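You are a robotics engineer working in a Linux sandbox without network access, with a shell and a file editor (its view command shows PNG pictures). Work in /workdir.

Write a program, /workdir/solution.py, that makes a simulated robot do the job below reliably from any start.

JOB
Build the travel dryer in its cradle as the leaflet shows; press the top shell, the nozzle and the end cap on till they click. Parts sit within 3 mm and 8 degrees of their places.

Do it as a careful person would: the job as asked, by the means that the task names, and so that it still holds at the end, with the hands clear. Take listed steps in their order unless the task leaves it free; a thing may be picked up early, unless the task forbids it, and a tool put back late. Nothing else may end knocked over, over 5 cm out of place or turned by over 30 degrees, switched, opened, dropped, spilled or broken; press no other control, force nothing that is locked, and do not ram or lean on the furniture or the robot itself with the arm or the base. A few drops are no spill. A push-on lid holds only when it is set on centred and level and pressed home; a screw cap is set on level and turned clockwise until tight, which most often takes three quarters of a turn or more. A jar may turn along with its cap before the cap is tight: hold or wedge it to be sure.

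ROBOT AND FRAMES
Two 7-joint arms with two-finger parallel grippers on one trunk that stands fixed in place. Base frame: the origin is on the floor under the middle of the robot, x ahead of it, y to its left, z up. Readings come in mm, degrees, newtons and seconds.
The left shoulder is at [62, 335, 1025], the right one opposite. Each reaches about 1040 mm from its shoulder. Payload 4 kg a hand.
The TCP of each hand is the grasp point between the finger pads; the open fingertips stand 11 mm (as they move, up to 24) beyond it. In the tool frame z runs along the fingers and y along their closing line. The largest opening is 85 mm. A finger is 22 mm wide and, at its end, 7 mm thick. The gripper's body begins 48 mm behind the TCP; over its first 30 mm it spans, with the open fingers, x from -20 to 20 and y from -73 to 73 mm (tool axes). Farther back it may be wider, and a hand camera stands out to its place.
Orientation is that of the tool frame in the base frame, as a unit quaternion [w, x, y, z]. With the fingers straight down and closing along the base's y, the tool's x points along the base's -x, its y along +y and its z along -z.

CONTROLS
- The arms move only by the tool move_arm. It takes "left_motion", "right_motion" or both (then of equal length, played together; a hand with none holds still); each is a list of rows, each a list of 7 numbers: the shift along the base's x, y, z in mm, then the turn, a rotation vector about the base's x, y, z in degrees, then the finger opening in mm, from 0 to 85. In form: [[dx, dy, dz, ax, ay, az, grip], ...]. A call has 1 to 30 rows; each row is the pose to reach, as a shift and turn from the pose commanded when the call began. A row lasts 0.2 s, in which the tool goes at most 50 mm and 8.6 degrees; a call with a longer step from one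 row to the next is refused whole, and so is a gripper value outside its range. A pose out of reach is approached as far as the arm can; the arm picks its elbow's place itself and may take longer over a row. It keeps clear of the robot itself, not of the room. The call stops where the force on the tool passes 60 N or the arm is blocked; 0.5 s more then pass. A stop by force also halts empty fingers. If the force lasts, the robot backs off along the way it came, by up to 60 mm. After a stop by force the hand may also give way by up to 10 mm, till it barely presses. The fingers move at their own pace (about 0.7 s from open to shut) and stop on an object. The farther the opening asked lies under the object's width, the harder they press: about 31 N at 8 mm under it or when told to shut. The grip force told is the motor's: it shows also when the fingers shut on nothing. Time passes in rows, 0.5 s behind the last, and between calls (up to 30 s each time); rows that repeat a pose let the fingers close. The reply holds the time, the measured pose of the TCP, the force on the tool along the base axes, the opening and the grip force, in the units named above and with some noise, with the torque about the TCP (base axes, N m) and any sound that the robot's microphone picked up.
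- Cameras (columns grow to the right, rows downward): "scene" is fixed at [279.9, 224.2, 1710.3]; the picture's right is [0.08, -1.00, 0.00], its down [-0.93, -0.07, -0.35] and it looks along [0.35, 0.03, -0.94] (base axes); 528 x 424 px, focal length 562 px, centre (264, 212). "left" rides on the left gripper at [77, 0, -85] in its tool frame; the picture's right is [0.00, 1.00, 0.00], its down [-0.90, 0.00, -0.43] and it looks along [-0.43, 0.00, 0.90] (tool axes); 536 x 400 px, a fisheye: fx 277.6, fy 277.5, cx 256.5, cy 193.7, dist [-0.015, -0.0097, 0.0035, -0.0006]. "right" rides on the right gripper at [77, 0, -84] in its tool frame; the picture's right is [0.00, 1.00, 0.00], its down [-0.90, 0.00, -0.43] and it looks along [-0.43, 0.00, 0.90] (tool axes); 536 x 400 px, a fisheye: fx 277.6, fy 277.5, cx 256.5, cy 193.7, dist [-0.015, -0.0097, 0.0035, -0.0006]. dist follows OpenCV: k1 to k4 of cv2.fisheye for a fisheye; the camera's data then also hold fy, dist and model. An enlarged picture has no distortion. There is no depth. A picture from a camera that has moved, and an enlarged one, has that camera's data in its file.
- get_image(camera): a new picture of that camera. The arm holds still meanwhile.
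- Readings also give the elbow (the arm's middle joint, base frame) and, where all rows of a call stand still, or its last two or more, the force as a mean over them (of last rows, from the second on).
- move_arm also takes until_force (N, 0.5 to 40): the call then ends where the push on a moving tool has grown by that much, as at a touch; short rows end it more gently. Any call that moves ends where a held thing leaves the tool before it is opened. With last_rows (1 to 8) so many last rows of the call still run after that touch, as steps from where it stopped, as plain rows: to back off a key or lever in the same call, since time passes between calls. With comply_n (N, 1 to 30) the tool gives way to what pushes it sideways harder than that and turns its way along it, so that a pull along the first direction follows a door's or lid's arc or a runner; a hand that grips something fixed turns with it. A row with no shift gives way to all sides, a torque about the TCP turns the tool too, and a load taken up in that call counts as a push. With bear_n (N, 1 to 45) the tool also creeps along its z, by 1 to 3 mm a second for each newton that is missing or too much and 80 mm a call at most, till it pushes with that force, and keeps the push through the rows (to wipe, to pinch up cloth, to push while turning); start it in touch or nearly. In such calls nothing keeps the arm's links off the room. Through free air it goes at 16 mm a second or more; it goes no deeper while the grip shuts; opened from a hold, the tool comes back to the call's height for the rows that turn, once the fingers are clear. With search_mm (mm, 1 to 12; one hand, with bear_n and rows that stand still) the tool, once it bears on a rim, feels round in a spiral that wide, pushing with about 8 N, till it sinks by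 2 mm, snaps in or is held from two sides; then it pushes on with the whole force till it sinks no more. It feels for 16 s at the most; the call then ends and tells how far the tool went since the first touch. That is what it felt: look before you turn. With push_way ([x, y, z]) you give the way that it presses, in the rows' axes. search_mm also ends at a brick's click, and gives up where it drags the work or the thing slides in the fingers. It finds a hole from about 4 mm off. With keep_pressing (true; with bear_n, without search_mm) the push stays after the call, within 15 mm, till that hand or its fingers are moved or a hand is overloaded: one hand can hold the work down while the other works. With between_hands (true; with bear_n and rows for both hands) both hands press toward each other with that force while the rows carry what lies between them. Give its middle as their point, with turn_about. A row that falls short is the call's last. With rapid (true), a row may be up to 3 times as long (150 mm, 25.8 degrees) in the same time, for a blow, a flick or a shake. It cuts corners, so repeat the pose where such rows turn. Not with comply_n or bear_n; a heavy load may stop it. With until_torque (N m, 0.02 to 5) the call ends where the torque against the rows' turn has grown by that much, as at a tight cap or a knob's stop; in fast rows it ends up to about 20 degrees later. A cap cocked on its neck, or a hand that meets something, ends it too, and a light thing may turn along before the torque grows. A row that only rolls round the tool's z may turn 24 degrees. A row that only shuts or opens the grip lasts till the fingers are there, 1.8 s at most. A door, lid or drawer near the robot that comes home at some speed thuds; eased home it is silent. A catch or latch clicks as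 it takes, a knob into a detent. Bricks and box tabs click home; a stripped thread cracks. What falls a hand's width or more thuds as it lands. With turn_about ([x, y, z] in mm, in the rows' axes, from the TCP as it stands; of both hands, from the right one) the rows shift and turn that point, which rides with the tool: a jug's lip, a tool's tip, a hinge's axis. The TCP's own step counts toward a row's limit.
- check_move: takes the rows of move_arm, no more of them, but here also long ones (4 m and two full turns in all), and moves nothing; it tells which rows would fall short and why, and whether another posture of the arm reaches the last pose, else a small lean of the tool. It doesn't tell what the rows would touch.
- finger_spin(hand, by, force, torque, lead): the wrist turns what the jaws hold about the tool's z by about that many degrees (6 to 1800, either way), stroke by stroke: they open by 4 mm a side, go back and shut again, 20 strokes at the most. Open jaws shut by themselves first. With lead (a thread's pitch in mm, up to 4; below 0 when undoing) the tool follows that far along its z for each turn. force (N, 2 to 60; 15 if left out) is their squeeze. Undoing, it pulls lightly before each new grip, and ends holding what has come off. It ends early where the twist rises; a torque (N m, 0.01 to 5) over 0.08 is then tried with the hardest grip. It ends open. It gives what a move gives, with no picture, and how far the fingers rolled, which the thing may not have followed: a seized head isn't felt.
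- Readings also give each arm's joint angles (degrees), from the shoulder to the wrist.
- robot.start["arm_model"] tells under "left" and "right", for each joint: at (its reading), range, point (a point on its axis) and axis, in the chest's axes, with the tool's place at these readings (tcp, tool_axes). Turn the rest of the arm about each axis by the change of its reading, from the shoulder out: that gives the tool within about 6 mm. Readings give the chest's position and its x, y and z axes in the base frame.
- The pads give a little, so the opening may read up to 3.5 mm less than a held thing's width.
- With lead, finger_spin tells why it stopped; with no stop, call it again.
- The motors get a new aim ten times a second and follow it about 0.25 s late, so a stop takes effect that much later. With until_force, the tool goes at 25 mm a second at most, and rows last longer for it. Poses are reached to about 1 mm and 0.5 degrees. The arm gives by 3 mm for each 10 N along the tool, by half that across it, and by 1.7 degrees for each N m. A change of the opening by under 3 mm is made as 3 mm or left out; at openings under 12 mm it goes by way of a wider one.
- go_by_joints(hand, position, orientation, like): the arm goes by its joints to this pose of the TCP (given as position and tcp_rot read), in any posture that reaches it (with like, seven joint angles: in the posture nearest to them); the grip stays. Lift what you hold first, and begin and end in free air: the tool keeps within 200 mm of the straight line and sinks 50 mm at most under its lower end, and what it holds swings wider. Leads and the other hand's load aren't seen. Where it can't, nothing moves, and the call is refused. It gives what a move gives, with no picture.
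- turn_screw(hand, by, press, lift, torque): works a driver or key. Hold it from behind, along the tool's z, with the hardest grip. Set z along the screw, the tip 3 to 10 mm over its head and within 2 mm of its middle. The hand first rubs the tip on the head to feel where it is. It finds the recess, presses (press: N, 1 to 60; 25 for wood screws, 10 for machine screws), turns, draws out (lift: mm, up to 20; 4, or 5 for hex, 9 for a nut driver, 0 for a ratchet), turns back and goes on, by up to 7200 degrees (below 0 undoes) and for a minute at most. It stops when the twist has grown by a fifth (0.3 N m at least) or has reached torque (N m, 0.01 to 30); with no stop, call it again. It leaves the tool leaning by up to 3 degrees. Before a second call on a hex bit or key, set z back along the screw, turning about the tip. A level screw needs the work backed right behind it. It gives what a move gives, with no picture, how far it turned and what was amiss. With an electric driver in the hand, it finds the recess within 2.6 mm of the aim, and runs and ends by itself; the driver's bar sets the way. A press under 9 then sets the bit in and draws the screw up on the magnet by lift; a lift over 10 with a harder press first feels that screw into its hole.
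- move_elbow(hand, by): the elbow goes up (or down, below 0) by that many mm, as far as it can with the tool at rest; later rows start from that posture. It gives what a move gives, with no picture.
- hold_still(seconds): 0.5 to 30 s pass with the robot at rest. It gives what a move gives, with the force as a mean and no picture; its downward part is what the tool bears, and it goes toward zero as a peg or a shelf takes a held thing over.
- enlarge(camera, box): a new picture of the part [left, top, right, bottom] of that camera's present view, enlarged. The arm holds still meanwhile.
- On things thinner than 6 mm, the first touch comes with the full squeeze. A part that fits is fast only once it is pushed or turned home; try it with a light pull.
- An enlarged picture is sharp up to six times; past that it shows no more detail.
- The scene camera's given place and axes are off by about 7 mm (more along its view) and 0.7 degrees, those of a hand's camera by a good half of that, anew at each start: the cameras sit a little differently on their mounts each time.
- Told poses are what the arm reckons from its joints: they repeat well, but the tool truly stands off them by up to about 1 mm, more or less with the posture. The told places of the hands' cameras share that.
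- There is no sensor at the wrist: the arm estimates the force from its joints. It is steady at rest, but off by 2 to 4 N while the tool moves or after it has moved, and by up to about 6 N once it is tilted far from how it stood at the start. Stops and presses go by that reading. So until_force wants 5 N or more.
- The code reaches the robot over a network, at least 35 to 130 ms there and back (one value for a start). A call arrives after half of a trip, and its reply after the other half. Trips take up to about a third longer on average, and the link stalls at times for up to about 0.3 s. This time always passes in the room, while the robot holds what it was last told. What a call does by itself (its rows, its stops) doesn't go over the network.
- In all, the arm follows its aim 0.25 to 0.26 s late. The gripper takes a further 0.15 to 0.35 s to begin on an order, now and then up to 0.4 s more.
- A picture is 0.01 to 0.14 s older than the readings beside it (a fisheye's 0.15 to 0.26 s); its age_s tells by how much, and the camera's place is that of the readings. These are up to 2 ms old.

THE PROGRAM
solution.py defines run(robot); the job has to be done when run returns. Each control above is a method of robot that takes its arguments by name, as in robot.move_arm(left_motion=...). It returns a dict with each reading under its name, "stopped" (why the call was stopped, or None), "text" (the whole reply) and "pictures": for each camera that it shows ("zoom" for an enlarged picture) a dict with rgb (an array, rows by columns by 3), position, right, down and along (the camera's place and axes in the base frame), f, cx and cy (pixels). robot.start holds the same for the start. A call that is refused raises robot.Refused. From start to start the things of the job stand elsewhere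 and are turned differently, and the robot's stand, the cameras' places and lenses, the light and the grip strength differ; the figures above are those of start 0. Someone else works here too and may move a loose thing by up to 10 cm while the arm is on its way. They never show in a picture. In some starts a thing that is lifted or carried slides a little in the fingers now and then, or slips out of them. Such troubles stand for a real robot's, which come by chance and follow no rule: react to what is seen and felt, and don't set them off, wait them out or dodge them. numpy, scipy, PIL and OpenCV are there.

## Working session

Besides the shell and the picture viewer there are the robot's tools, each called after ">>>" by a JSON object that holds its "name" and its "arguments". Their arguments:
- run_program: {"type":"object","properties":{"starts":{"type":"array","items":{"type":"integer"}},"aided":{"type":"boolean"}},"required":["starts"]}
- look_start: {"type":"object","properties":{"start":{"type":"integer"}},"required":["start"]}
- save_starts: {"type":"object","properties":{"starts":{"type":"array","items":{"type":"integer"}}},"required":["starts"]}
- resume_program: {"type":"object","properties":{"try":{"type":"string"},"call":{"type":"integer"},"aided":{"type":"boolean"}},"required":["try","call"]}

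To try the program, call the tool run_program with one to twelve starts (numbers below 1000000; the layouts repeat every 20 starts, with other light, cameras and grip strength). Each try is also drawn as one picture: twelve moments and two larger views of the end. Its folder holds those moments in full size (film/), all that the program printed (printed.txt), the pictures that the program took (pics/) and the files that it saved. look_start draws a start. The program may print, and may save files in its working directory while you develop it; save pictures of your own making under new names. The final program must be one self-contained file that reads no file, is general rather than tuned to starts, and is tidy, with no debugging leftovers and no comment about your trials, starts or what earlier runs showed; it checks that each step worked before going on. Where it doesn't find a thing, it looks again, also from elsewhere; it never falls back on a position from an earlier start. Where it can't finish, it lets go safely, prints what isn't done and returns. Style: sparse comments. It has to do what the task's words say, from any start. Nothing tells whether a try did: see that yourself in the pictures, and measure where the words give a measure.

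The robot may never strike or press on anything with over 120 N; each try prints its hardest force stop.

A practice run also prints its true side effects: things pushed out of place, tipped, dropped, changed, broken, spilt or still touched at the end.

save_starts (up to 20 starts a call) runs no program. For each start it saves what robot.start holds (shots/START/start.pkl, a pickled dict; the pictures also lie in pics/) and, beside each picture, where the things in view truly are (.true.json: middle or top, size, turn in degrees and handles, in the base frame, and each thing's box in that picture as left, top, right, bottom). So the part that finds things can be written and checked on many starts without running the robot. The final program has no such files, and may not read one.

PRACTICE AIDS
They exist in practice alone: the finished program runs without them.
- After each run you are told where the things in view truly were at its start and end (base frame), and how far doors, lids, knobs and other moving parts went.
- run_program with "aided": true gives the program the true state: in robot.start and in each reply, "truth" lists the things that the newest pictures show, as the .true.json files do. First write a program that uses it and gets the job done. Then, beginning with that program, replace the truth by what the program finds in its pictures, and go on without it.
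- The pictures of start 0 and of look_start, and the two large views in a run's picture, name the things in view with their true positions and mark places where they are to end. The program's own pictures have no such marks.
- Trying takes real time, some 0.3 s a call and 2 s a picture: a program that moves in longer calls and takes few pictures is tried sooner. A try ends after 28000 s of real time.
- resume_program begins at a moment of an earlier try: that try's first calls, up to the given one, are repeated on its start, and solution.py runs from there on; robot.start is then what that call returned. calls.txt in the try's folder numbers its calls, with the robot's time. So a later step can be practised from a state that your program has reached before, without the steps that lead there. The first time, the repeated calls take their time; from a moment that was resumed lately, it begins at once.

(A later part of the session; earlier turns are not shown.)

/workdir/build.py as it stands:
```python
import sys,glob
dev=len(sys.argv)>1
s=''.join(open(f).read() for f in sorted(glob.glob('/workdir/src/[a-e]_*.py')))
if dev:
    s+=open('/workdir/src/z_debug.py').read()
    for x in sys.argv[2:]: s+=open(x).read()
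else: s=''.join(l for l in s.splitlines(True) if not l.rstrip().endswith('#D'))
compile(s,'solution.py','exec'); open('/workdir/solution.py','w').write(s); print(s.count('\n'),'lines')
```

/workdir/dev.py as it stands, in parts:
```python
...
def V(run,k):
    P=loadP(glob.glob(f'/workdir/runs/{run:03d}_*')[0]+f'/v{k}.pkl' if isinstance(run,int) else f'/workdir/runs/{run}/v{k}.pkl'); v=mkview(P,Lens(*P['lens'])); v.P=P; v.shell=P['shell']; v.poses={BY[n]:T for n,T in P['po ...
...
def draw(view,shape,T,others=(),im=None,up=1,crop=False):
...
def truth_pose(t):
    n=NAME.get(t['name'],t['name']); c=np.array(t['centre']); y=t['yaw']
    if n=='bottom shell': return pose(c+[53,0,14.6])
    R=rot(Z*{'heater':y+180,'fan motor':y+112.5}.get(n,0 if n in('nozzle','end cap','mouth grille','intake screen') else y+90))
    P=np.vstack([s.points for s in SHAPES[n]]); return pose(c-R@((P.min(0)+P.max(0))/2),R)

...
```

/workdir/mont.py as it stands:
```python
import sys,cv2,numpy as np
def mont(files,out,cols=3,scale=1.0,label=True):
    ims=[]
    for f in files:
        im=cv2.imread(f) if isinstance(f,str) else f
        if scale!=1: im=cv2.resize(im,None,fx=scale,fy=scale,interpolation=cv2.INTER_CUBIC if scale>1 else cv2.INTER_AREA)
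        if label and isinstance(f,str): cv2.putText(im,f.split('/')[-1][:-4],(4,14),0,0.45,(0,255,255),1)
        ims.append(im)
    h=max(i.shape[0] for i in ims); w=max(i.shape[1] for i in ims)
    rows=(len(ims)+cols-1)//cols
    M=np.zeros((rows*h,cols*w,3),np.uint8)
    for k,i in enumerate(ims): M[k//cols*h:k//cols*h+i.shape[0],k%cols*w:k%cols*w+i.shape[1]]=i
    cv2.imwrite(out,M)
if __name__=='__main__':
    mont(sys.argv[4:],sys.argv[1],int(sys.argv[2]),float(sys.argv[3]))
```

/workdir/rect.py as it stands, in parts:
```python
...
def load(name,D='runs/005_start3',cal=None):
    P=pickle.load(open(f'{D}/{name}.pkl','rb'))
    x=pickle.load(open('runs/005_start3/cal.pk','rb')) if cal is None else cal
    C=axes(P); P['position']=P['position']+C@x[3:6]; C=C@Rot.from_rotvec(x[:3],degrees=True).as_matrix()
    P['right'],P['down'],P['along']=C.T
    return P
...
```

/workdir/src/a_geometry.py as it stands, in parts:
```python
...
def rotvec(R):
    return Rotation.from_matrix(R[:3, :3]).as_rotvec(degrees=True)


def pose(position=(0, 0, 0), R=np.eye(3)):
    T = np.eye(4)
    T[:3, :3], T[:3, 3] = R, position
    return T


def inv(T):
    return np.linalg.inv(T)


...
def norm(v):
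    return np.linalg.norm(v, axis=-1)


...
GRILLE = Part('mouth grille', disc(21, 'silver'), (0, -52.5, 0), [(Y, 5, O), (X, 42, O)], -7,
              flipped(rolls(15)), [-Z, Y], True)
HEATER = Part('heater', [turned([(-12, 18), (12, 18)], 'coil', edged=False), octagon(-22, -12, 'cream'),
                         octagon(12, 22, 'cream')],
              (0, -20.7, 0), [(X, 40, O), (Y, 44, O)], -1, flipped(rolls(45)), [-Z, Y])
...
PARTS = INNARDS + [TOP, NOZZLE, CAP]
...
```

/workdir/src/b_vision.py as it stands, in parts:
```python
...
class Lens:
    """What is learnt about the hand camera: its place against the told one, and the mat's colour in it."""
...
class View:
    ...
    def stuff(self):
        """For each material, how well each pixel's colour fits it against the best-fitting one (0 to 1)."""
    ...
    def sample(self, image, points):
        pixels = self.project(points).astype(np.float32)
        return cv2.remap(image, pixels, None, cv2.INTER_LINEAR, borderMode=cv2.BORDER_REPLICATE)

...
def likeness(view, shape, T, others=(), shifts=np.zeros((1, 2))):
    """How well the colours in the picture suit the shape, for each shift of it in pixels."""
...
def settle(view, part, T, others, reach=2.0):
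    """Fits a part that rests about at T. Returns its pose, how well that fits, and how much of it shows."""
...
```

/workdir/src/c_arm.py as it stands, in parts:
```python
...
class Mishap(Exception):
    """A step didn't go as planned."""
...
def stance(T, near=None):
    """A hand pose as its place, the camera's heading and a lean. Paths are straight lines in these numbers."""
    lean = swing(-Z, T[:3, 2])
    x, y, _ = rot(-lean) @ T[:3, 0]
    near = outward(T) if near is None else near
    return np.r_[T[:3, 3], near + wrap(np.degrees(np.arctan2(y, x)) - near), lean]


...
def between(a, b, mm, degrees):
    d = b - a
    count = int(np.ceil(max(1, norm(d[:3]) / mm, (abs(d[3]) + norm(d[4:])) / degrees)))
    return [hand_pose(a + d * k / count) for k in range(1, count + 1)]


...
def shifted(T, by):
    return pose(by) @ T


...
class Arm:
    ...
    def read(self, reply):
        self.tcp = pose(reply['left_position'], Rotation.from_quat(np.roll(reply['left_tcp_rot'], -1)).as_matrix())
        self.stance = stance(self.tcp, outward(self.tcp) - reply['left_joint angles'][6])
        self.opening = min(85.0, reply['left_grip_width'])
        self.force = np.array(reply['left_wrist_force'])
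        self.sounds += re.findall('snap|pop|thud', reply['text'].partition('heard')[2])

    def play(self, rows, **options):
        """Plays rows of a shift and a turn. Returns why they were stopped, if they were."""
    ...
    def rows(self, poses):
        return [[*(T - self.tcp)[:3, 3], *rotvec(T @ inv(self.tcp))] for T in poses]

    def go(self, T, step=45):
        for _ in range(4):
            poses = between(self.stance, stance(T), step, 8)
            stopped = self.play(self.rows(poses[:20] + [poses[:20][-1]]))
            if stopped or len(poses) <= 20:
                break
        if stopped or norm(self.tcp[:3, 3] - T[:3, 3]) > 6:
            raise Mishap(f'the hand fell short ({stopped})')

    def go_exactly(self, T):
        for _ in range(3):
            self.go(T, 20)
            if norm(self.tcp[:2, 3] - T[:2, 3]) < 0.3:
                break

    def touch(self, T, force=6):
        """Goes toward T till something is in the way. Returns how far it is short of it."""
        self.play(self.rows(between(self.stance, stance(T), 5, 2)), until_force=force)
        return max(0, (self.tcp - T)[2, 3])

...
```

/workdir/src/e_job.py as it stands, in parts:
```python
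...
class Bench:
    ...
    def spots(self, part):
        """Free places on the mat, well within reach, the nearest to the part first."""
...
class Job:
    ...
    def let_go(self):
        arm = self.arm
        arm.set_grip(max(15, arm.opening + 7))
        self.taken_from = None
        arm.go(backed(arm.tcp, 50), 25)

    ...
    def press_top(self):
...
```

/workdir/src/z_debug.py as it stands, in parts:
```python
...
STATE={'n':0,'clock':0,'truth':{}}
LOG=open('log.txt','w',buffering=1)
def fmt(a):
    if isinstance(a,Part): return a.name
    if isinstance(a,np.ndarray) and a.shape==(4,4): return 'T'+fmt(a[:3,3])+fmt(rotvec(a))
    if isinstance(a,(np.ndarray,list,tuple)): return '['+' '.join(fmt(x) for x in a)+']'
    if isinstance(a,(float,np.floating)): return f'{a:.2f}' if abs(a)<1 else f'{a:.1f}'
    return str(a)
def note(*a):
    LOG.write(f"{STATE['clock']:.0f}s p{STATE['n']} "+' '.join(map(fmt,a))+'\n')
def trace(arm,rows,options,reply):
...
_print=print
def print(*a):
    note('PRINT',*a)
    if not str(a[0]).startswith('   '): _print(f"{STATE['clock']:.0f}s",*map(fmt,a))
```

```bash
cd /workdir; cut -c1-190 runs/024_start14/log.txt | grep -v "survey\|plans" | head -90; echo; grep -A12 "heater" runs/024_start0/log.txt | cut -c1-150 | grep heater | head
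```

```text
15s p2 shell 0.58 0.86 T[743.3 292.6 785.3][-0.00 -0.00 0.04]
21s p4 intake screen take [682.8 498.8 794.9 0.20 0.74 -0.04 0.00] put [743.3 347.0 816.7 0.04 -0.00 -0.00 0.00] 5 True
40s p5 intake screen identify [0.87] T[683.3 499.7 763.4][-0.56 -0.04 0.14]
40s p5 intake screen take [683.3 500.0 794.8 0.14 -0.56 -0.04 0.00] put [743.3 347.0 816.7 0.04 -0.00 -0.00 0.00] 5 True
49s p5 intake screen grip 4.9 [0.11 0.38 -0.05]
49s p6 intake screen in hand 0.86 [0.08 -0.22 0.00] [-0.00 0.01 0.00] T[683.4 499.5 763.4][-0.57 -0.01 0.00]
53s p7 intake screen in hand 0.71 [0.73 -0.10 -0.00] [-0.00 0.11 0.00] T[743.0 347.2 819.2][0.23 0.22 -0.11]
53s p7 refit 0.62 T[743.6 293.3 785.3][-0.00 -0.00 0.21]
58s p7 intake screen short 0.84 [0.39 0.35 0.34] [-0.40 -1.5 2.4]
61s p8 refit 0.87 T[743.9 293.5 785.3][0.00 -0.00 0.28]
61s p8 intake screen check 0.87 0.87 [1.3 0.07 1.2] [0.55 -0.03 0.36] T[745.0 348.0 786.5][0.55 -0.03 0.64]
61s p8 mouth grille take [682.8 419.6 792.4 -2.2 0.50 0.04 -0.00] put [744.2 241.0 816.7 0.28 0.00 -0.00 0.00] 5 True
64s p9 mouth grille identify [0.52] T[683.1 420.0 761.0][0.51 0.04 1.5]
72s p11 mouth grille identify [0.84 0.37 0.33] T[682.5 420.4 760.9][0.54 0.05 0.19]
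72s p11 mouth grille take [682.5 420.1 792.4 0.19 0.54 0.05 -0.00] put [744.2 241.0 816.7 0.28 0.00 -0.00 0.00] 5 True
77s p12 mouth grille identify [0.60 0.43 0.33] T[683.3 419.7 760.9][-0.03 0.05 -0.08]
77s p12 mouth grille take [683.4 419.7 792.4 -0.08 -0.03 0.05 0.00] put [744.2 241.0 816.7 0.28 0.00 -0.00 0.00] 5 True
83s p12 mouth grille grip 4.9 [0.03 -0.22 -0.64]
83s p13 mouth grille in hand 0.76 [-0.57 -1.3 0.00] [-0.00 0.02 0.00] T[682.8 421.2 761.0][0.11 -0.02 -0.00]
87s p14 mouth grille in hand 0.57 [-1.7 1.0 0.00] [-0.00 0.03 0.00] T[742.8 239.9 816.4][-0.23 0.18 0.00]
87s p14 refit 0.80 T[743.8 291.7 785.3][-0.00 -0.00 -0.22]
92s p14 mouth grille short 10.2 [-0.06 0.31 9.7] [-0.30 0.40 -0.20]
99s p14   ! stopped in row 2 (left hand): it sank and bears again, or is held from two sides; the commanded pose is now the measured one  [744.3 240.3 817.5 -1.4] 4.9 st touch: [0.0, 2.3, -9
99s p14 mouth grille searched [0.04 2.4 0.15] [-0.60 -1.7 0.40]
102s p15 refit 0.89 T[743.8 292.1 785.3][-0.00 -0.00 -0.02]
102s p15 mouth grille check 0.40 0.72 [-0.34 -1.2 0.79] [-4.6 0.13 2.9] T[743.5 238.4 786.1][-4.6 0.13 2.9]
102s p15 heater take [747.9 438.5 783.7 -82.8 -0.00 -0.00 0.00] put [743.8 271.4 809.0 90.0 -0.00 -0.00 0.00] 40 True
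106s p16 heater identify [0.54] T[747.4 437.3 760.0][0.00 0.00 7.2]
113s p18 heater identify [0.62] T[747.7 439.2 760.0][-0.00 -0.00 7.1]
113s p18 heater take [747.7 439.2 783.7 97.1 -0.00 -0.00 0.00] put [743.8 271.4 809.0 90.0 -0.00 -0.00 0.00] 40 True
117s p19 heater identify [0.54 0.41] T[746.7 439.0 760.0][-0.00 0.00 7.1]
129s p21 heater identify [0.61 0.24] T[747.5 437.7 760.0][-0.00 0.00 7.3]
129s p21 heater take [747.5 437.7 783.7 97.3 -0.00 -0.00 0.00] put [743.8 271.4 809.0 90.0 -0.00 -0.00 0.00] 40 True
133s p22 heater identify [0.55 0.39] T[746.8 439.2 760.0][-0.00 0.00 7.1]
133s p22 heater take [746.8 439.2 783.7 97.1 -0.00 0.00 0.00] put [743.8 271.4 809.0 90.0 -0.00 -0.00 0.00] 40 True
142s p22 heater grip 40.0 [-0.28 0.77 0.57]
142s p23 heater in hand 0.74 [-0.09 -0.07 0.00] [-0.00 0.16 0.00] T[747.5 439.2 760.0][0.16 0.01 7.0]
146s p24 heater in hand 0.81 [-0.27 -0.01 0.00] [0.00 -0.54 0.00] T[743.6 271.1 815.7][-0.22 0.00 -0.08]
146s p24 refit 0.81 T[742.9 292.9 785.3][-0.00 -0.00 0.15]
151s p24 heater short 0.90 [0.08 0.46 0.40] [2.2 -0.80 2.4]
153s p25 refit 0.92 T[743.2 292.4 785.3][-0.00 -0.00 0.03]
153s p25 heater check 0.65 0.86 [-0.08 0.71 1.1] [1.00 0.25 -0.20] T[743.2 272.4 786.4][1.00 0.25 -0.17]
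153s p25 fan motor take [763.4 515.4 784.5 69.2 5.6 -2.1 0.00] put [743.2 307.8 809.8 90.0 6.0 0.00 -0.00] 40 True
158s p26 fan motor identify [0.70] T[763.3 519.3 760.0][-0.00 -0.00 -20.9]
158s p26 fan motor take [762.4 516.9 784.5 69.1 5.6 -2.1 0.00] put [743.2 307.8 809.8 90.0 6.0 0.00 -0.00] 40 True
166s p26 fan motor grip 40.0 [0.13 0.06 -0.25]
166s p27 fan motor in hand 0.67 [0.42 -0.60 0.00] [0.00 -0.21 0.00] T[763.0 519.9 760.0][-0.11 0.00 -21.1]
170s p28 fan motor in hand 0.70 [0.22 0.18 0.00] [0.00 0.23 0.00] T[744.2 310.3 815.7][0.34 -0.15 -0.17]
170s p28 refit 0.83 T[743.1 293.0 785.3][-0.00 -0.00 -0.02]
175s p28 fan motor short 0.95 [-0.48 0.09 0.45] [1.0 -0.80 0.70]
178s p29 refit 0.93 T[743.3 292.3 785.3][-0.00 -0.00 0.02]
178s p29 fan motor check 0.70 0.81 [0.28 -0.59 0.55] [-0.04 0.14 -0.34] T[743.5 309.7 785.9][-0.04 0.14 -0.32]
178s p29 switch block take [561.6 229.4 774.9 5.5 0.00 0.00 -0.00] put [671.3 306.3 808.8 90.0 -0.00 -0.00 0.00] 34 True
183s p30 switch block identify [0.83 0.42] T[560.8 231.8 750.5][-0.00 0.00 -83.3]
183s p30 switch block take [560.8 231.8 774.9 6.7 -0.00 0.00 0.00] put [671.3 306.3 808.8 90.0 -0.00 -0.00 0.00] 34 True
191s p30 switch block grip 33.9 [0.22 -0.16 -1.1]
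191s p31 switch block in hand 0.79 [-0.02 -0.19 0.00] [-0.00 -0.68 0.00] T[560.8 232.1 750.5][-0.82 0.59 -83.7]
196s p32 switch block in hand 0.83 [0.01 -0.13 -0.00] [-0.00 -0.64 -0.00] T[671.4 306.2 805.3][-0.52 -0.00 0.16]
196s p32 refit 0.76 T[742.7 292.5 785.3][0.00 -0.00 -0.14]
201s p32 switch block short 0.80 [0.17 -0.02 0.30] [1.3 -0.10 1.8]
204s p33 refit 0.86 T[742.2 292.3 785.3][0.00 -0.00 -0.11]
204s p33 switch block check 0.89 0.89 [0.31 0.23 1.5] [-1.6 -0.90 0.35] T[670.5 306.7 785.9][-1.6 -0.90 0.24]
204s p33 cold shot button take [555.0 34.3 775.1 13.9 -0.00 0.00 0.00] put [699.2 300.4 809.0 -0.11 0.00 -0.00 0.00] 32 True
209s p34 cold shot button identify [0.88 0.45 0.37] T[552.5 40.6 750.5][-0.00 0.00 15.5]
209s p34 cold shot button take [554.1 34.8 775.1 15.5 -0.00 0.00 0.00] put [699.2 300.4 809.0 -0.11 0.00 -0.00 0.00] 32 True
216s p34 cold shot button grip 32.5 [-0.51 0.48 0.05]
216s p35 cold shot button in hand 0.80 [-0.40 -0.36 0.00] [-0.00 -0.66 0.00] T[552.1 40.3 750.5][-0.09 0.20 15.5]
221s p36 cold shot button in hand 0.75 [-0.05 0.06 0.00] [-0.00 -0.20 0.00] T[699.3 306.1 804.5][-0.11 0.17 -0.57]
221s p36 refit 0.85 T[743.1 292.4 785.3][0.00 -0.00 0.09]
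224s p36 cold shot button short 0.90 [0.21 -0.11 0.40] [0.50 -0.60 1.7]
227s p37 refit 0.91 T[743.4 292.4 785.3][-0.00 -0.00 0.08]
227s p37 cold shot button check 0.93 0.93 [-0.05 -0.07 0.42] [-1.6 1.6 0.27] T[700.3 306.2 784.8][-1.6 1.6 0.35]
227s p37 cord inlet take [601.3 -55.9 776.6 -54.1 0.00 0.00 -0.00] put [618.0 306.2 810.5 0.08 -0.00 -0.00 0.00] 24 True
232s p38 cord inlet identify [0.68 0.45 0.45] T[600.2 -56.8 750.5][0.00 0.00 -51.7]
232s p38 cord inlet take [600.2 -56.8 776.6 -51.7 0.00 0.00 -0.00] put [618.0 306.2 810.5 0.08 -0.00 -0.00 0.00] 24 True
240s p38 cord inlet grip 24.1 [-0.17 -0.19 0.94]
240s p39 cord inlet in hand 0.75 [-0.15 -0.40 0.00] [-0.00 -1.0 -0.00] T[600.4 -56.3 750.5][0.22 1.1 -52.0]
246s p40 cord inlet in hand 0.81 [-0.13 0.81 0.00] [-0.00 -1.5 0.00] T[617.7 304.4 804.7][0.11 1.6 0.00]
246s p40 refit 0.89 T[742.5 292.3 785.3][-0.00 -0.00 0.13]
249s p40 cord inlet short 1.0 [0.95 0.56 0.50] [2.7 -0.80 0.80]
252s p41 refit 0.90 T[743.4 292.2 785.3][-0.00 -0.00 0.07]
252s p41 cord inlet check 0.77 0.87 [0.38 -0.17 0.14] [-1.3 1.6 0.47] T[618.5 305.9 784.5][-1.3 1.6 0.54]
252s p41 capacitor take [803.7 276.7 769.5 -7.5 -0.98 -7.4 0.00] put [726.1 187.2 769.5 -0.00 -0.00 -7.5 0.00] 12 False
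257s p42 capacitor identify [0.98] T[801.6 277.3 750.5][-0.00 0.00 82.1]
257s p42 capacitor take [799.2 277.6 768.8 -7.9 -1.0 -7.4 0.00] put [721.1 187.2 768.8 -0.00 -0.00 -7.5 0.00] 12 False
265s p42 capacitor grip 11.9 [-0.38 0.16 -0.11]
265s p43 capacitor in hand 0.87 [-0.38 -0.46 0.00] [-0.00 -0.39 0.00] T[801.3 277.6 750.4][0.22 0.24 81.8]
277s p43 capacitor take [723.6 187.2 776.7 -90.0 0.00 -0.00 0.00] put [642.4 306.1 810.6 0.07 -0.00 -0.00 0.00] 22 True
283s p44 capacitor identify [0.92 0.39] T[723.8 186.5 750.5][-0.00 -0.00 90.7]
283s p44 capacitor take [723.8 186.5 776.7 -89.3 0.00 -0.00 0.00] put [642.4 306.1 810.6 0.07 -0.00 -0.00 0.00] 22 True

22s p4 heater survey 0.65 T[751.8 413.0 760.0][-0.00 0.00 11.9]
82s p12 heater plans [1.4 1.4 1.5 1.5]
82s p12 heater take [751.8 413.0 783.7 -78.1 -0.00 -0.00 0.00] put [743.8 271.8 809.0 -90.0 -0.00 -0.00 0.00] 40 True
86s p13 heater identify [0.44] T[750.8 412.1 760.0][-0.00 0.00 11.9]
94s p15 heater identify [0.51] T[750.7 412.2 760.0][-0.00 0.00 11.9]
106s p18 heater identify [0.51] T[750.9 411.9 760.0][-0.00 -0.00 12.0]
118s p22 heater survey 0.65 T[751.5 412.2 760.0][-0.00 -0.00 -168.3]
157s p24 heater identify [0.20] T[764.2 -109.7 760.0][-0.00 -0.00 93.1]
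169s p28 heater survey 0.54 T[751.6 413.6 760.0][0.00 -0.00 11.9]
210s p30 heater identify [0.27 0.19 0.17] T[805.2 -107.2 762.0][-88.9 -16.8 16.8]
```

```bash
cd /workdir; cut -c1-190 runs/024_start14/log.txt | grep -v "survey\|plans" | sed -n '91,112p'; cat > t6.py <<'E'
from dev import *
ims=[]
for run,k,part in (('024_start0',13,HEATER),('024_start14',16,HEATER),('024_start14',9,GRILLE),('024_start14',13,GRILLE),('024_start14',14,GRILLE),('024_start14',15,GRILLE)):
    v=V(run,k); t=[t for t in v.P['truth'] if t['name']==part.name][0]; T0=truth_pose(t)
    if k in(13,14,15) and part is GRILLE: T0={13:pose([682.5,420.4,761]),14:pose([742.8,239.9,816.4]),15:pose([743.5,239.4,785.5])}[k]
    T,g,sh=settle(v,part,T0,[]); print(k,t['centre'],T[:3,3],g,sh,likeness(v,part.shape,T),[(s,len(p),v.sample(v.stuff[s],p[None]).mean().round(2),np.median(v.sample(v.colours,p[None])[0],0)) for s,p in v.spots(part.shape,T)])
    ims.append(draw(v,part.shape,T,up=1))
mont(ims,'v/a.png',3)
E
python3 t6.py
```

```text
291s p44 capacitor grip 22.0 [-0.62 -0.12 -0.75]
291s p45 capacitor in hand 0.84 [0.28 -0.16 0.00] [0.00 -0.89 0.00] T[724.2 186.2 750.5][1.2 0.70 -89.2]
296s p46 capacitor in hand 0.89 [-0.27 0.17 0.00] [0.00 -0.15 -0.00] T[642.1 305.5 804.8][-0.12 -0.11 0.34]
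296s p46 refit 0.95 T[742.9 292.5 785.3][-0.00 -0.00 0.09]
299s p46 capacitor short 0.82 [-0.05 0.21 0.32] [0.40 -2.9 1.1]
301s p47 refit 0.93 T[743.1 292.5 785.3][-0.00 -0.00 0.08]
301s p47 capacitor check 0.96 0.96 [0.01 -0.04 1.5] [-0.65 2.7 0.34] T[642.1 306.3 785.9][-0.66 2.7 0.41]
301s p47 top shell take [732.0 115.7 773.7 -3.3 -0.36 -0.72 0.00] put [691.1 306.4 811.4 0.08 -0.00 -0.00 0.00] 36 True
306s p48 top shell identify [0.75 0.44 0.02] T[782.6 98.8 745.6][-0.10 -0.59 -3.4]
306s p48 top shell take [731.2 115.9 771.2 -3.4 -0.12 -0.59 0.00] put [691.1 306.4 811.4 0.08 -0.00 -0.00 0.00] 36 True
315s p48 top shell grip 36.0 [0.78 0.18 0.14]
315s p49 top shell in hand 0.39 [0.43 0.39 -0.00] [-0.00 0.11 -0.00] T[783.0 98.1 745.6][-0.12 -0.46 -3.6]
320s p50 top shell in hand 0.47 [0.06 0.22 -0.00] [-0.00 -0.48 0.00] T[743.1 292.4 814.9][-0.12 0.48 0.23]
323s p50 top shell short 4.2 [0.45 -0.17 3.7] [0.90 0.60 0.30]
325s p51 top shell check 0.75 0.75 [0.63 0.58 4.4] [-2.0 1.4 0.35] T[743.7 293.0 789.7][-2.0 1.4 0.42]
334s p51 pressed 38 [1.5 -1.1 1.4] []
336s p51 PRINT top shell: the hand fell short (None); trying again
426s p64 PRINT Giving up: the top shell is nowhere to be seen. Not done: top shell, nozzle, end cap
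13 [750.0, 412.0, 760.0] [750.79 412.13 760.  ] 0.43689684658832895 1.0 [0.55] [('coil', 28, np.float32(0.87), array([-0.62,  0.17, -0.18], dtype=float32)), ('cream', 40, np.float32(0.52), array([-0.46,  0.14, -0.15], dtype=float32)), ('cream', 5, np.float32(0.25), array([ 0.56,  0.11, -0.01], dtype=float32))]
16 [747.0, 439.0, 760.0] [747.44 437.28 760.  ] 0.5368321590902742 1.0 [0.78] [('coil', 28, np.float32(0.95), array([-0.75,  0.18, -0.19], dtype=float32)), ('cream', 40, np.float32(0.5), array([-0.51,  0.15, -0.17], dtype=float32)), ('cream', 5, np.float32(0.89), array([ 0.65,  0.14, -0.11], dtype=float32))]
9 [682.0, 420.0, 761.0] [683.07 419.95 761.03] 0.5174863695073546 0.6666666666666666 [0.55] [('silver', 40, np.float32(0.5), array([ 0.21,  0.1 , -0.04], dtype=float32))]
13 [682.0, 420.0, 761.0] [683.25 420.99 761.02] 0.4754647950950362 0.47619047619047616 [0.51] [('silver', 40, np.float32(0.45), array([-0.15,  0.1 , -0.05], dtype=float32))]
14 [744.0, 240.0, 817.0] [742.96 240.22 816.41] 0.426615527089556 0.7368421052631579 [0.57] [('silver', 40, np.float32(0.53), array([-0.15,  0.11, -0.05], dtype=float32))]
15 [743.0, 240.0, 786.0] [742.12 239.95 785.47] 0.4245548892008865 1.0 [0.62] [('silver', 40, np.float32(0.57), array([ 0.03,  0.12, -0.04], dtype=float32))]
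```

View /workdir/v/a.png

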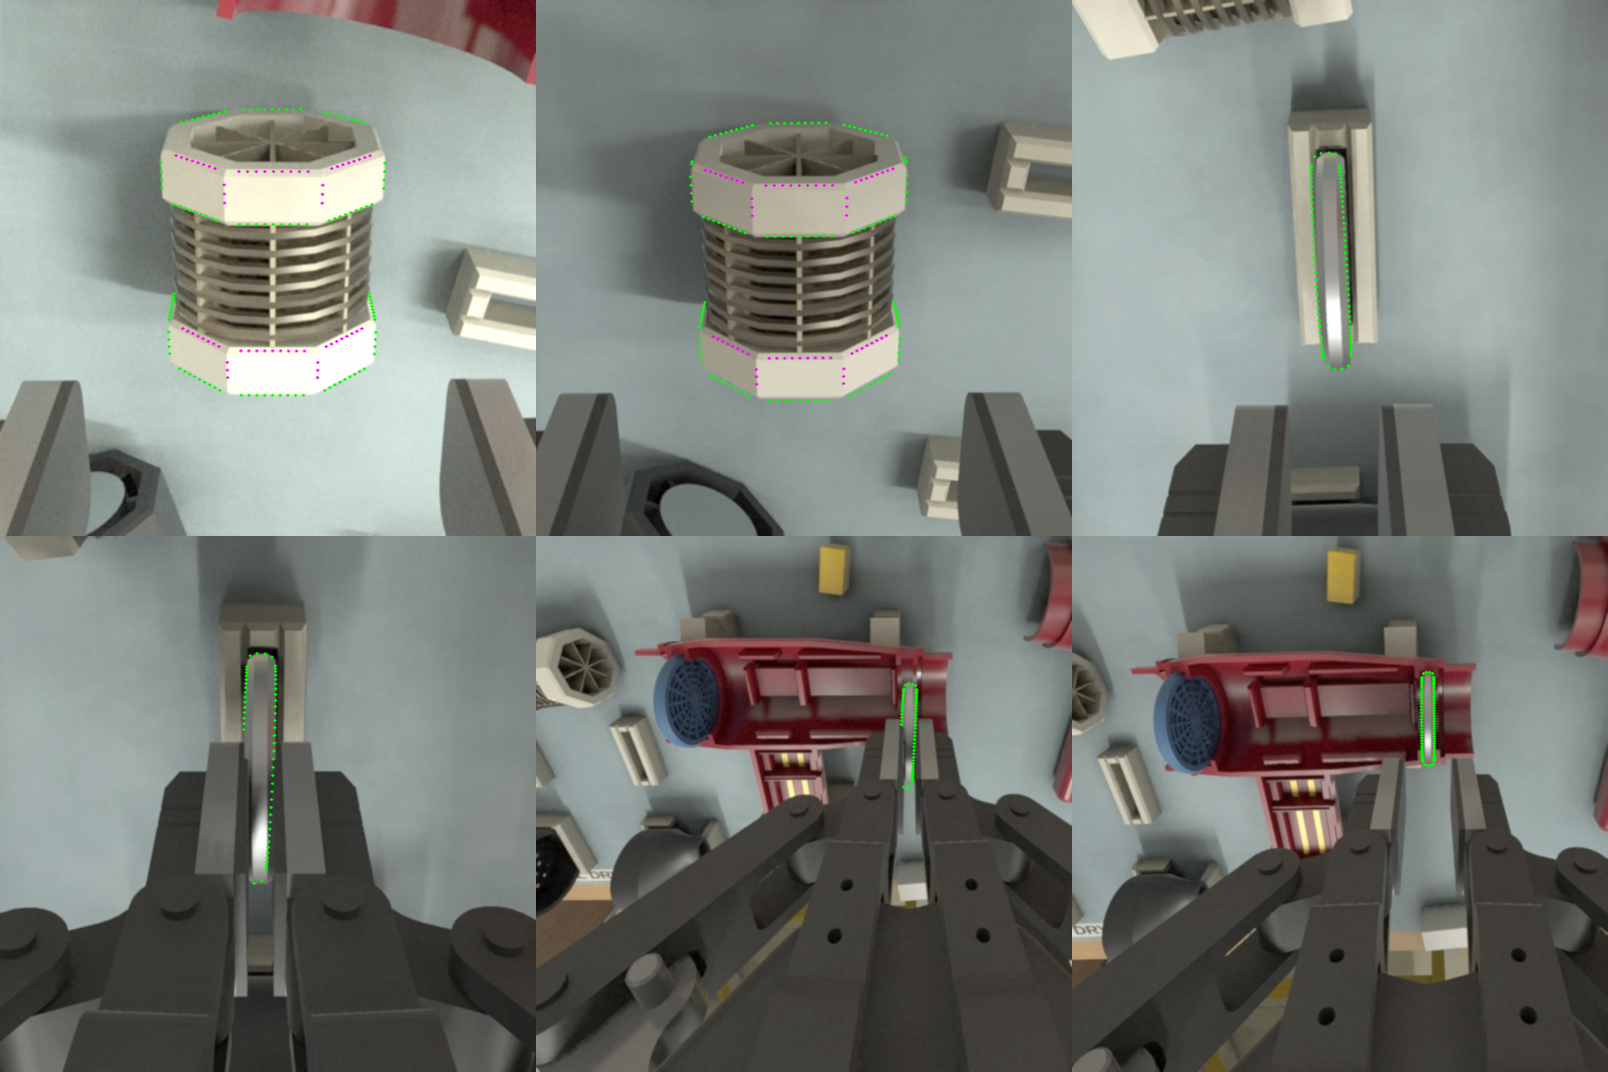

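```bash
cd /workdir; cat > t6.py <<'E'
from dev import *
ims=[]
for k in (47,49,50,51,53,54):
    v=V('024_start14',k); t=[(t['name'],t['centre'],t['tilt'],t['yaw'],t['size']) for t in v.P['truth'] if 'shell' in t['name']]; print(k,t)
    ims.append((255*(v.rgb[...,::-1]/255)**.7).astype(np.uint8))
mont(ims,'v/a.png',3)
E
python3 t6.py; tail -22 runs/024_start14/calls.txt | head -0; grep -n "bear_n" runs/024_start14/calls.txt | cut -c1-200; sed -n '/def run/,$p' runs/011_start3/solution.py | cut -c1-200 | tail -22; grep -i -B3 -A8 "snap" runs/011_start3/printed.txt | cut -c1-200 | head -30
```

```text
47 [('top shell', [730.0, 102.0, 763.0], 0, -94.0, [148.0, 166.0, 30.0]), ('bottom shell', [690.0, 293.0, 771.0], 0, -90.0, [148.0, 166.0, 30.0])]
49 [('top shell', [730.0, 102.0, 763.0], 0, -93.0, [148.0, 166.0, 30.0]), ('bottom shell', [690.0, 293.0, 771.0], 0, -90.0, [148.0, 166.0, 30.0])]
50 [('top shell', [690.0, 293.0, 833.0], 0, -90.0, [148.0, 166.0, 30.0]), ('bottom shell', [690.0, 293.0, 771.0], 0, -90.0, [148.0, 166.0, 30.0])]
51 [('top shell', [691.0, 293.0, 807.0], 3, -90.0, [148.0, 166.0, 30.0]), ('bottom shell', [690.0, 293.0, 771.0], 0, -90.0, [148.0, 166.0, 30.0])]
53 [('top shell', [691.0, 293.0, 807.0], 3, -90.0, [148.0, 166.0, 30.0]), ('bottom shell', [690.0, 293.0, 771.0], 0, -90.0, [148.0, 166.0, 30.0])]
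54 [('top shell', [691.0, 293.0, 807.0], 3, -90.0, [148.0, 166.0, 30.0]), ('bottom shell', [690.0, 293.0, 771.0], 0, -90.0, [148.0, 166.0, 30.0])]
def run(robot):
    a=Arm(robot,'left')
    c=np.array([783,98,748])+[-52,14,0]
    pick(a,c,-180,36,1,name='top')
    R=Rz(-180)@R0; p=S+[-52,14.4,tip(36)+1]
    a.travel(p,-180,z=850); a.fine(p+[0,0,28],R,'hover'); 
    a.go(p-[0,0,3],R,step=3,until_force=6,tag='down'); truth(a,['shell'])
    a.go(g=50,hold=3,tag='open'); a.go(a.p+[0,0,40],g=0); truth(a,['shell'])
    a.go(S+[0,8,30+24+20],R); a.fine(S+[0,8,30+24+6],R,'above')
    for f in [8,20,23,26,32]:
        a.L=robot.move_arm(left_motion=[[0,0,0,0,0,0,0]]*8,bear_n=f); a.cp=a.p; a.show(f'bear{f}')
        if 'heard' in a.L['text']: break
    a.go(a.p+[0,0,30]); truth(a,['shell'])
    for name,c,w,yaw,end,sg in [('end cap',[595,511,768.5],57,-90,62.5+11,1),('nozzle',[596,425,766],52,-270,-60.5-10,-1)]:
        pick(a,c,yaw,w,-6,name=name)
        R=Rz(yaw)@R0; p=S+[0,end,tip(w)-6]
        a.travel(p+[0,sg*22,0],yaw,z=860); a.fine(p+[0,sg*18,0],R,'hover')
        a.go(p-[0,sg*6,0],R,step=2,until_force=6,tag='touch'); truth(a,['shell',name])
        for f in [8,12,16,20,24,28,32]:
            a.L=robot.move_arm(left_motion=[[0,0,0,0,0,0,0]]*6,bear_n=f,push_way=[0,-sg,0]); a.cp=a.p; a.show(f'bear{f}'); truth(a,['shell',name])
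            if 'heard' in a.L['text']: break
        a.go(g=w+14,hold=3,tag='open'); a.go(a.p+[0,0,50]); truth(a,['shell',name],tag=name+'_done')
bear8 [743.2 301.  841.1]   F [0.2, -0.2, 7.7] w 0.0 28.6
bear20 [743.6 300.9 840.7]   F [-4.5, 0.7, 20.5] w 0.0 28.6
bear23 [743.8 300.9 840.6]   F [-5.6, 1.5, 23.1] w 0.0 29.5
bear26 [743.1 300.8 839.9]   F [-9.1, 1.6, 26.4] w 0.0 29.3 heard: snap
     top sh [690, 293, 801] -90 0 | bottom [690, 293, 771] -90 0
end cap grip [596.4 511.  782.4] e[0.8 0.3 0.9] [-0.1 -0.2 -0.3] F [0.2, 0.3, 0.8] w 57.2 32.2
hover k2 [743.2 383.6 799.2] e[-0.4 -0.6  0.2] [ 0.1 -0.2 -0.3] F [1.4, 0.5, 1.1] w 56.7 38.5
touch [744.1 367.  798.7] e[ 0.5  6.8 -0.3] [ 0.2 -0.2 -0.2] F [0.7, 2.0, 0.5] w 56.7 37.7 stopped in row): the force on the tool changed by as much as 
     top sh [690, 292, 801] -90 0 | end ca [743, 367, 787] 177 90 | bottom [690, 292, 771] -90 0
bear8 [744.1 366.5 799. ]   F [1.3, 8.2, 0.6] w 56.7 38.3
     top sh [690, 292, 801] -90 0 | end ca [743, 367, 787] -179 90 | bottom [690, 292, 771] -90 0
bear12 [744.2 366.1 799.2]   F [0.8, 12.5, 0.7] w 56.7 37.7
     top sh [690, 292, 801] -90 0 | end ca [743, 367, 787] -178 90 | bottom [690, 292, 771] -90 0
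bear16 [744.1 365.9 799.4]   F [0.5, 16.2, 0.8] w 56.7 38.1
     top sh [690, 292, 801] -90 1 | end ca [743, 366, 787] -176 89 | bottom [690, 292, 771] -90 1
bear20 [744.3 364.9 800. ]   F [2.7, 19.1, 1.7] w 56.4 37.4 heard: snap
     top sh [690, 292, 801] -90 1 | end ca [744, 365, 788] -174 89 | bottom [690, 292, 771] -90 1
open [744.5 365.1 800.1] e[0.2 0.2 0.1] [ 1.2  0.1 -0.2] F [0.7, 0.0, 1.4] w 71.5 0.1
     top sh [690, 293, 801] -90 0 | end ca [743, 366, 786] 180 90 | bottom [690, 293, 771] -90 0
nozzle grip [596.8 423.9 780. ] e[ 0.2 -0.8 -0.1] [0.2 0.2 0.2] F [2.2, 0.9, -0.4] w 52.5 38.2
hover k2 [743.  204.3 801. ] e[-0.6  0.1  0.9] [0.2 0.1 0.2] F [0.9, -0.7, 0.4] w 52.5 38.1
touch [743.9 213.  800.3] e[  0.3 -15.2   0.2] [-0.2 -0.   0.1] F [1.4, -3.3, 0.3] w 52.5 38.0 stopped in row: the force on the tool changed by as much as w
     top sh [690, 293, 801] -90 0 | slim n [743, 198, 787] 171 90 | bottom [690, 294, 771] -90 0
bear8 [744.6 214.3 801.2]   F [2.0, -7.4, 0.6] w 52.5 38.1
```

View /workdir/v/a.png

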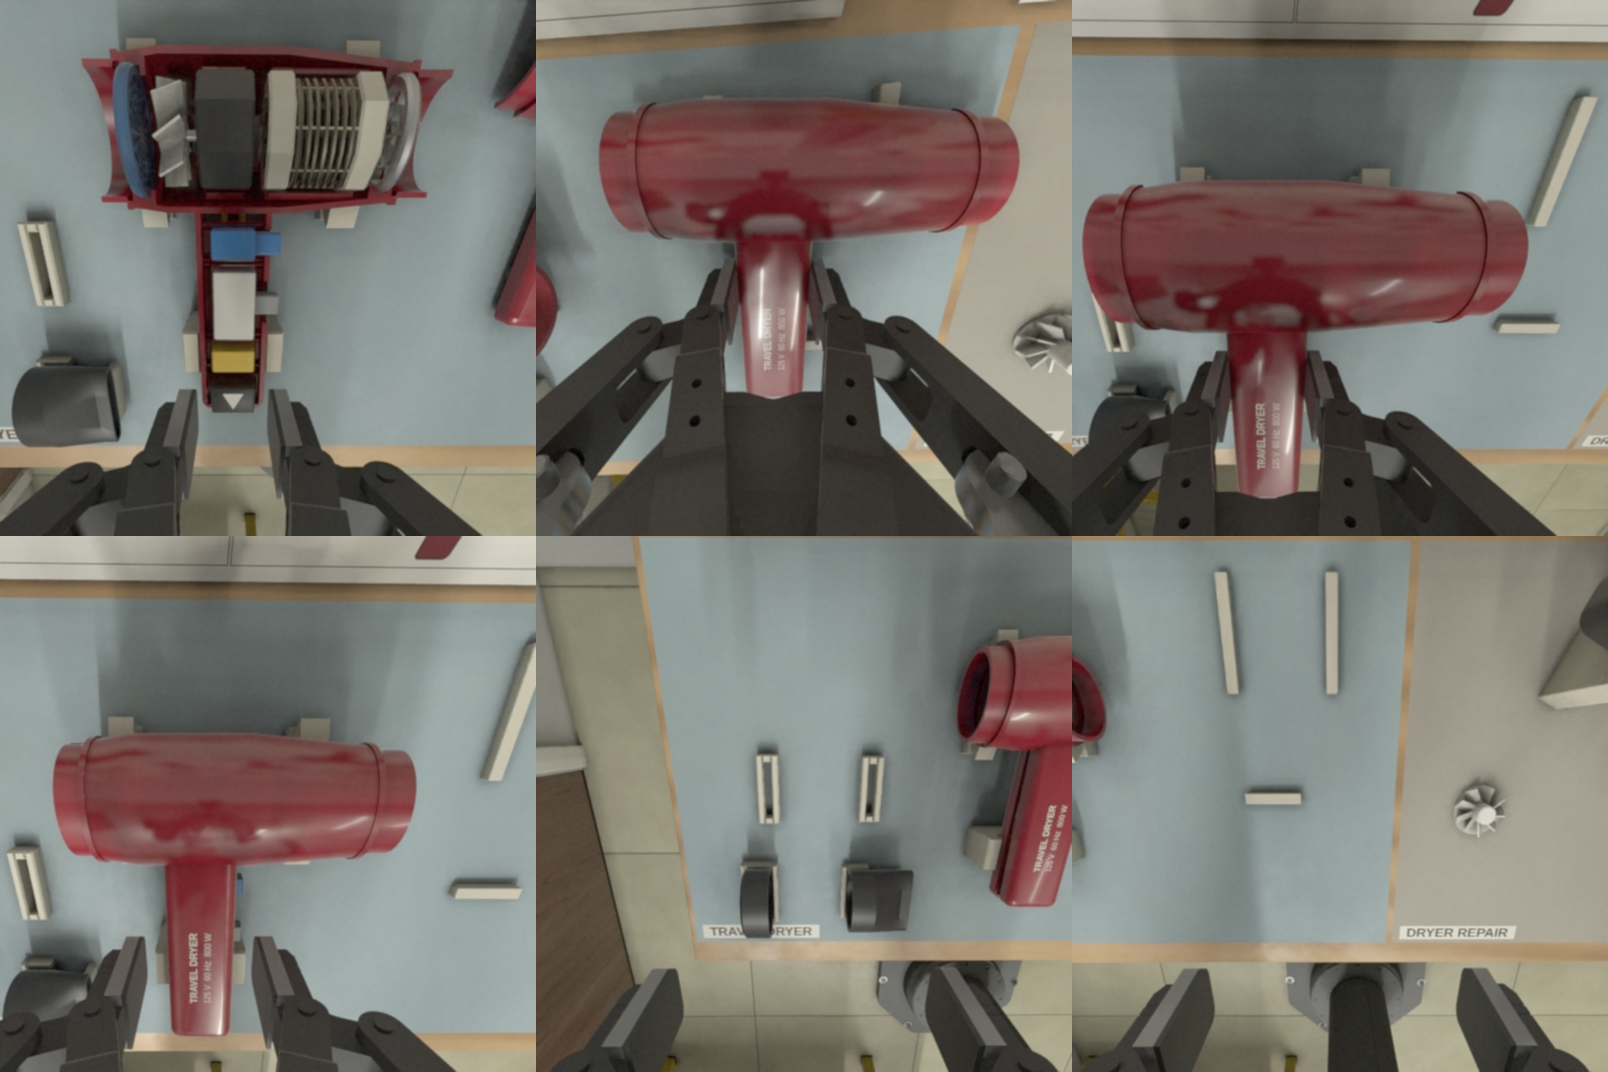

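```bash
cd /workdir; for r in 024_start0 024_start14; do stat -c '%y %n' runs/$r/v1.pkl runs/$r/v30.pkl runs/$r/log.txt runs/$r/film.png | cut -c12-19,36-; done; du -sh runs/024_start14; awk 'NR>=244 && NR<=262' runs/024_start14/calls.txt | cut -c1-130
```

```text
08:23:04 runs/024_start0/v1.pkl
08:30:43 runs/024_start0/v30.pkl
08:32:15 runs/024_start0/log.txt
00:00:00 runs/024_start0/film.png
08:23:03 runs/024_start14/v1.pkl
08:28:28 runs/024_start14/v30.pkl
08:35:53 runs/024_start14/log.txt
00:00:00 runs/024_start14/film.png
49M	runs/024_start14
244 304.6 s move_arm
245 305.5 s move_arm
246 305.5 s enlarge
247 307.4 s check_move
248 308.4 s move_arm
249 309.5 s move_arm
250 310.4 s move_arm
251 311.4 s move_arm
252 313.4 s move_arm
253 314.9 s move_arm
254 315.0 s enlarge
255 316.6 s move_arm
256 318.8 s move_arm
257 319.8 s move_arm
258 319.9 s enlarge
259 321.0 s move_arm
260 322.8 s move_arm
261 324.3 s move_arm
262 325.4 s move_arm
```

```bash
cd /workdir; python3 - <<'E'
s=open('src/c_arm.py').read()
i=s.index("    def go(self"); j=s.index("    def go_exactly")
s=s[:i]+'''    def go(self, T, step=45, within=3):
        for _ in range(5):
            poses = between(self.stance, stance(T), step, 8)
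            stopped = self.play(self.rows(poses[:20] + [poses[:20][-1]]))
            if stopped:
                break
            if len(poses) <= 20 and norm(self.tcp[:3, 3] - T[:3, 3]) < within:
                return
        raise Mishap(f'the hand fell short ({stopped or "out of reach"})')

'''+s[j:]
open('src/c_arm.py','w').write(s)
s=open('src/z_debug.py').read()
s+='''
class Counting:
    def __init__(s,r): s._r=r; s.start=r.start; s.Refused=r.Refused; s.n=0
    def __getattr__(s,k):
        def f(**kw):
            out=getattr(s._r,k)(**kw); s.n+=1
            if out.get('truth'): STATE['truth'].update({t['name']:t for t in out['truth']})
            return out
        return f
_run=run
def run(robot): _run(Counting(robot))
def truth(job,*names):
    r=job.arm.robot.get_image(camera='scene')
    return ' | '.join(f"{t['name'][:6]} {[int(x) for x in t['centre']]} {int(t['yaw'])} {t['tilt']}" for t in r['truth'] if any(n in t['name'] for n in names))
def resumed(robot,run,k):
    P=pickle.load(open(f'/workdir/runs/{run}/v{k}.pkl','rb')); S=pickle.load(open(f"/workdir/shots/{int(run.split('start')[1])%20}/start.pkl",'rb'))
    robot=Counting(robot); now=robot.start if 'left_position' in robot.start else robot.hold_still(seconds=.5); robot.start=S
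    job=Job(robot); job.arm.read(now); job.arm.lens=Lens(*P['lens']); BY={p.name:p for p in PARTS}; job.arm.sounds.clear()
    job.bench.shell=P['shell']; job.bench.poses={BY[n]:T for n,T in P['poses'].items()}; job.arm.grip=job.arm.opening
    return job
_keep=keep
def keep(arm,reply):
    _keep(arm,reply); LOG.write(f"   [p{STATE['n']} call {getattr(arm.robot,'n',0)}]") if 0 else None; STATE['call']=getattr(arm.robot,'n',0)
'''
s=s.replace('''f"{STATE['clock']:.0f}s p{STATE['n']} "''','''f"{STATE['clock']:.0f}s c{getattr(STATE['job'].arm.robot,'n',0) if 'job' in STATE and hasattr(STATE['job'],'arm') else 0} p{STATE['n']} "''')
s=s[:s.index("_keep=keep")]
open('src/z_debug.py','w').write(s)
E
cat > x1.py <<'E'

def run(robot):
    job=resumed(robot,'024_start14',50); a=job.arm; a.grip=27; H=shifted(a.tcp,-16*Z)
    _print(fmt(a.stance),truth(job,'shell'))
    for dx,dy in [(0,0),(-1,0),(1,0),(-2,0),(0,1),(0,-1),(-1,1),(-1,-1),(2,0)]:
        h=shifted(H,[dx,dy,0]); a.go_exactly(shifted(h,11*Z)); s=a.touch(shifted(h,-3*Z)); _print(dx,dy,fmt((a.tcp-H)[:3,3]),fmt(a.force)); a.go(shifted(h,11*Z))
    for dx,dy in [(0,0),(1.5,1.5)]:
        h=shifted(H,[dx,dy,0]); a.go_exactly(shifted(h,11*Z)); s=a.touch(shifted(h,-3*Z)); a.play([np.zeros(6)]*2,bear_n=9,search_mm=3); _print('search',fmt((a.tcp-H)[:3,3]),fmt(rotvec(a.tcp@inv(H))),fmt(a.force),truth(job,'top'))
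        if dx==0: a.go(shifted(h,11*Z))
    job.let_go(); _print(truth(job,'shell'))
    job.press_top(); _print(truth(job,'shell'))
E
python3 build.py dev x1.py
```

```text
1343 lines
```

>>> {"name": "resume_program", "arguments": {"try": "024_start14", "call": 259, "aided": true}}

```text
start 14: the program crashed; ended at 411 s after 59 calls; force stops 0; side effects: none; picture: runs/025_start14/film.png
truly, at the start (base frame, mm): heater middle [747.0, 439.0, 760.0], turned -173.0 degrees; fan motor middle [767.0, 526.0, 760.0], turned -134.0 degrees; mouth grille middle [682.0, 420.0, 761.0], turned 0.0 degrees; intake screen middle [682.0, 500.0, 764.0], turned 0.0 degrees; cold shot button middle [553.0, 35.0, 750.0], turned -74.0 degrees; switch block middle [554.0, 231.0, 750.0], turned -173.0 degrees; capacitor middle [801.0, 278.0, 750.0], turned -8.0 degrees; cord inlet middle [600.0, -56.0, 750.0], turned -142.0 degrees; top shell middle [730.0, 102.0, 763.0], turned -94.0 degrees; slim nozzle middle [596.0, 410.0, 766.0], turned 90.0 degrees; end cap middle [595.0, 511.0, 769.0], turned 180.0 degrees; bottom shell middle [690.0, 293.0, 771.0], turned -90.0 degrees
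truly, at the end (base frame, mm): heater middle [743.0, 271.0, 786.0], turned -107.0 degrees; fan motor middle [743.0, 318.0, 786.0], turned -100.0 degrees; mouth grille middle [743.0, 240.0, 786.0], turned -6.0 degrees; intake screen middle [743.0, 346.0, 786.0], turned 97.0 degrees; cold shot button middle [700.0, 300.0, 785.0], turned -89.0 degrees; switch block middle [671.0, 300.0, 785.0], turned -90.0 degrees; capacitor middle [642.0, 307.0, 785.0], turned 90.0 degrees; cord inlet middle [619.0, 307.0, 785.0], turned -90.0 degrees; top shell middle [694.0, 297.0, 805.0], turned -90.0 degrees; slim nozzle middle [596.0, 410.0, 766.0], turned 90.0 degrees; end cap middle [595.0, 511.0, 769.0], turned 180.0 degrees; bottom shell middle [690.0, 292.0, 771.0], turned -90.0 degrees; travel dryer leaflet middle [935.0, 295.0, 873.0], turned -90.0 degrees; new fan middle [668.0, -53.0, 752.0], turned -90.0 degrees; little funnel middle [703.0, -416.0, 762.0], turned -90.0 degrees
[691.5 306.6 827.3 -0.23 0.34 0.23 -0.00] top sh [690, 293, 819] -90 1 | bottom [690, 293, 771] -90 0
0 0 [0.70 -0.40 3.7] [-0.30 -1.9 -0.30]
-1 0 [-0.30 -0.40 0.50] [-1.2 0.50 4.1]
1 0 [1.5 -0.20 3.6] [-0.30 -4.1 -0.30]
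-2 0 [-0.70 0.10 1.4] [0.70 -1.2 1.8]
0 1 [0.40 0.40 1.8] [-0.60 -0.50 1.1]
0 -1 [-0.10 -0.70 1.0] [0.70 -2.1 1.7]
-1 1 [0.00 0.10 0.80] [-0.90 -1.8 5.8]
-1 -1 [0.00 -0.70 1.2] [-0.80 -2.0 1.2]
2 0 [2.7 0.30 3.6] [-0.50 -0.30 2.0]
search [-1.8 -0.20 -0.30] [-0.69 -1.5 0.91] [9.0 -0.30 5.8] top sh [689, 292, 803] -89 1
search [2.9 2.8 2.3] [-1.1 0.80 1.5] [-0.50 1.2 1.4] top sh [694, 296, 806] -89 3
top sh [693, 296, 805] -90 3 | bottom [690, 293, 771] -90 0
Traceback (most recent call last):
  File "solution.py", line 1343, in run
    job.press_top(); _print(truth(job,'shell'))
    ~~~~~~~~~~~~~^^
  File "solution.py", line 1177, in press_top
    raise Mishap('it does not click')
<run_path>.Mishap: it does not click
```

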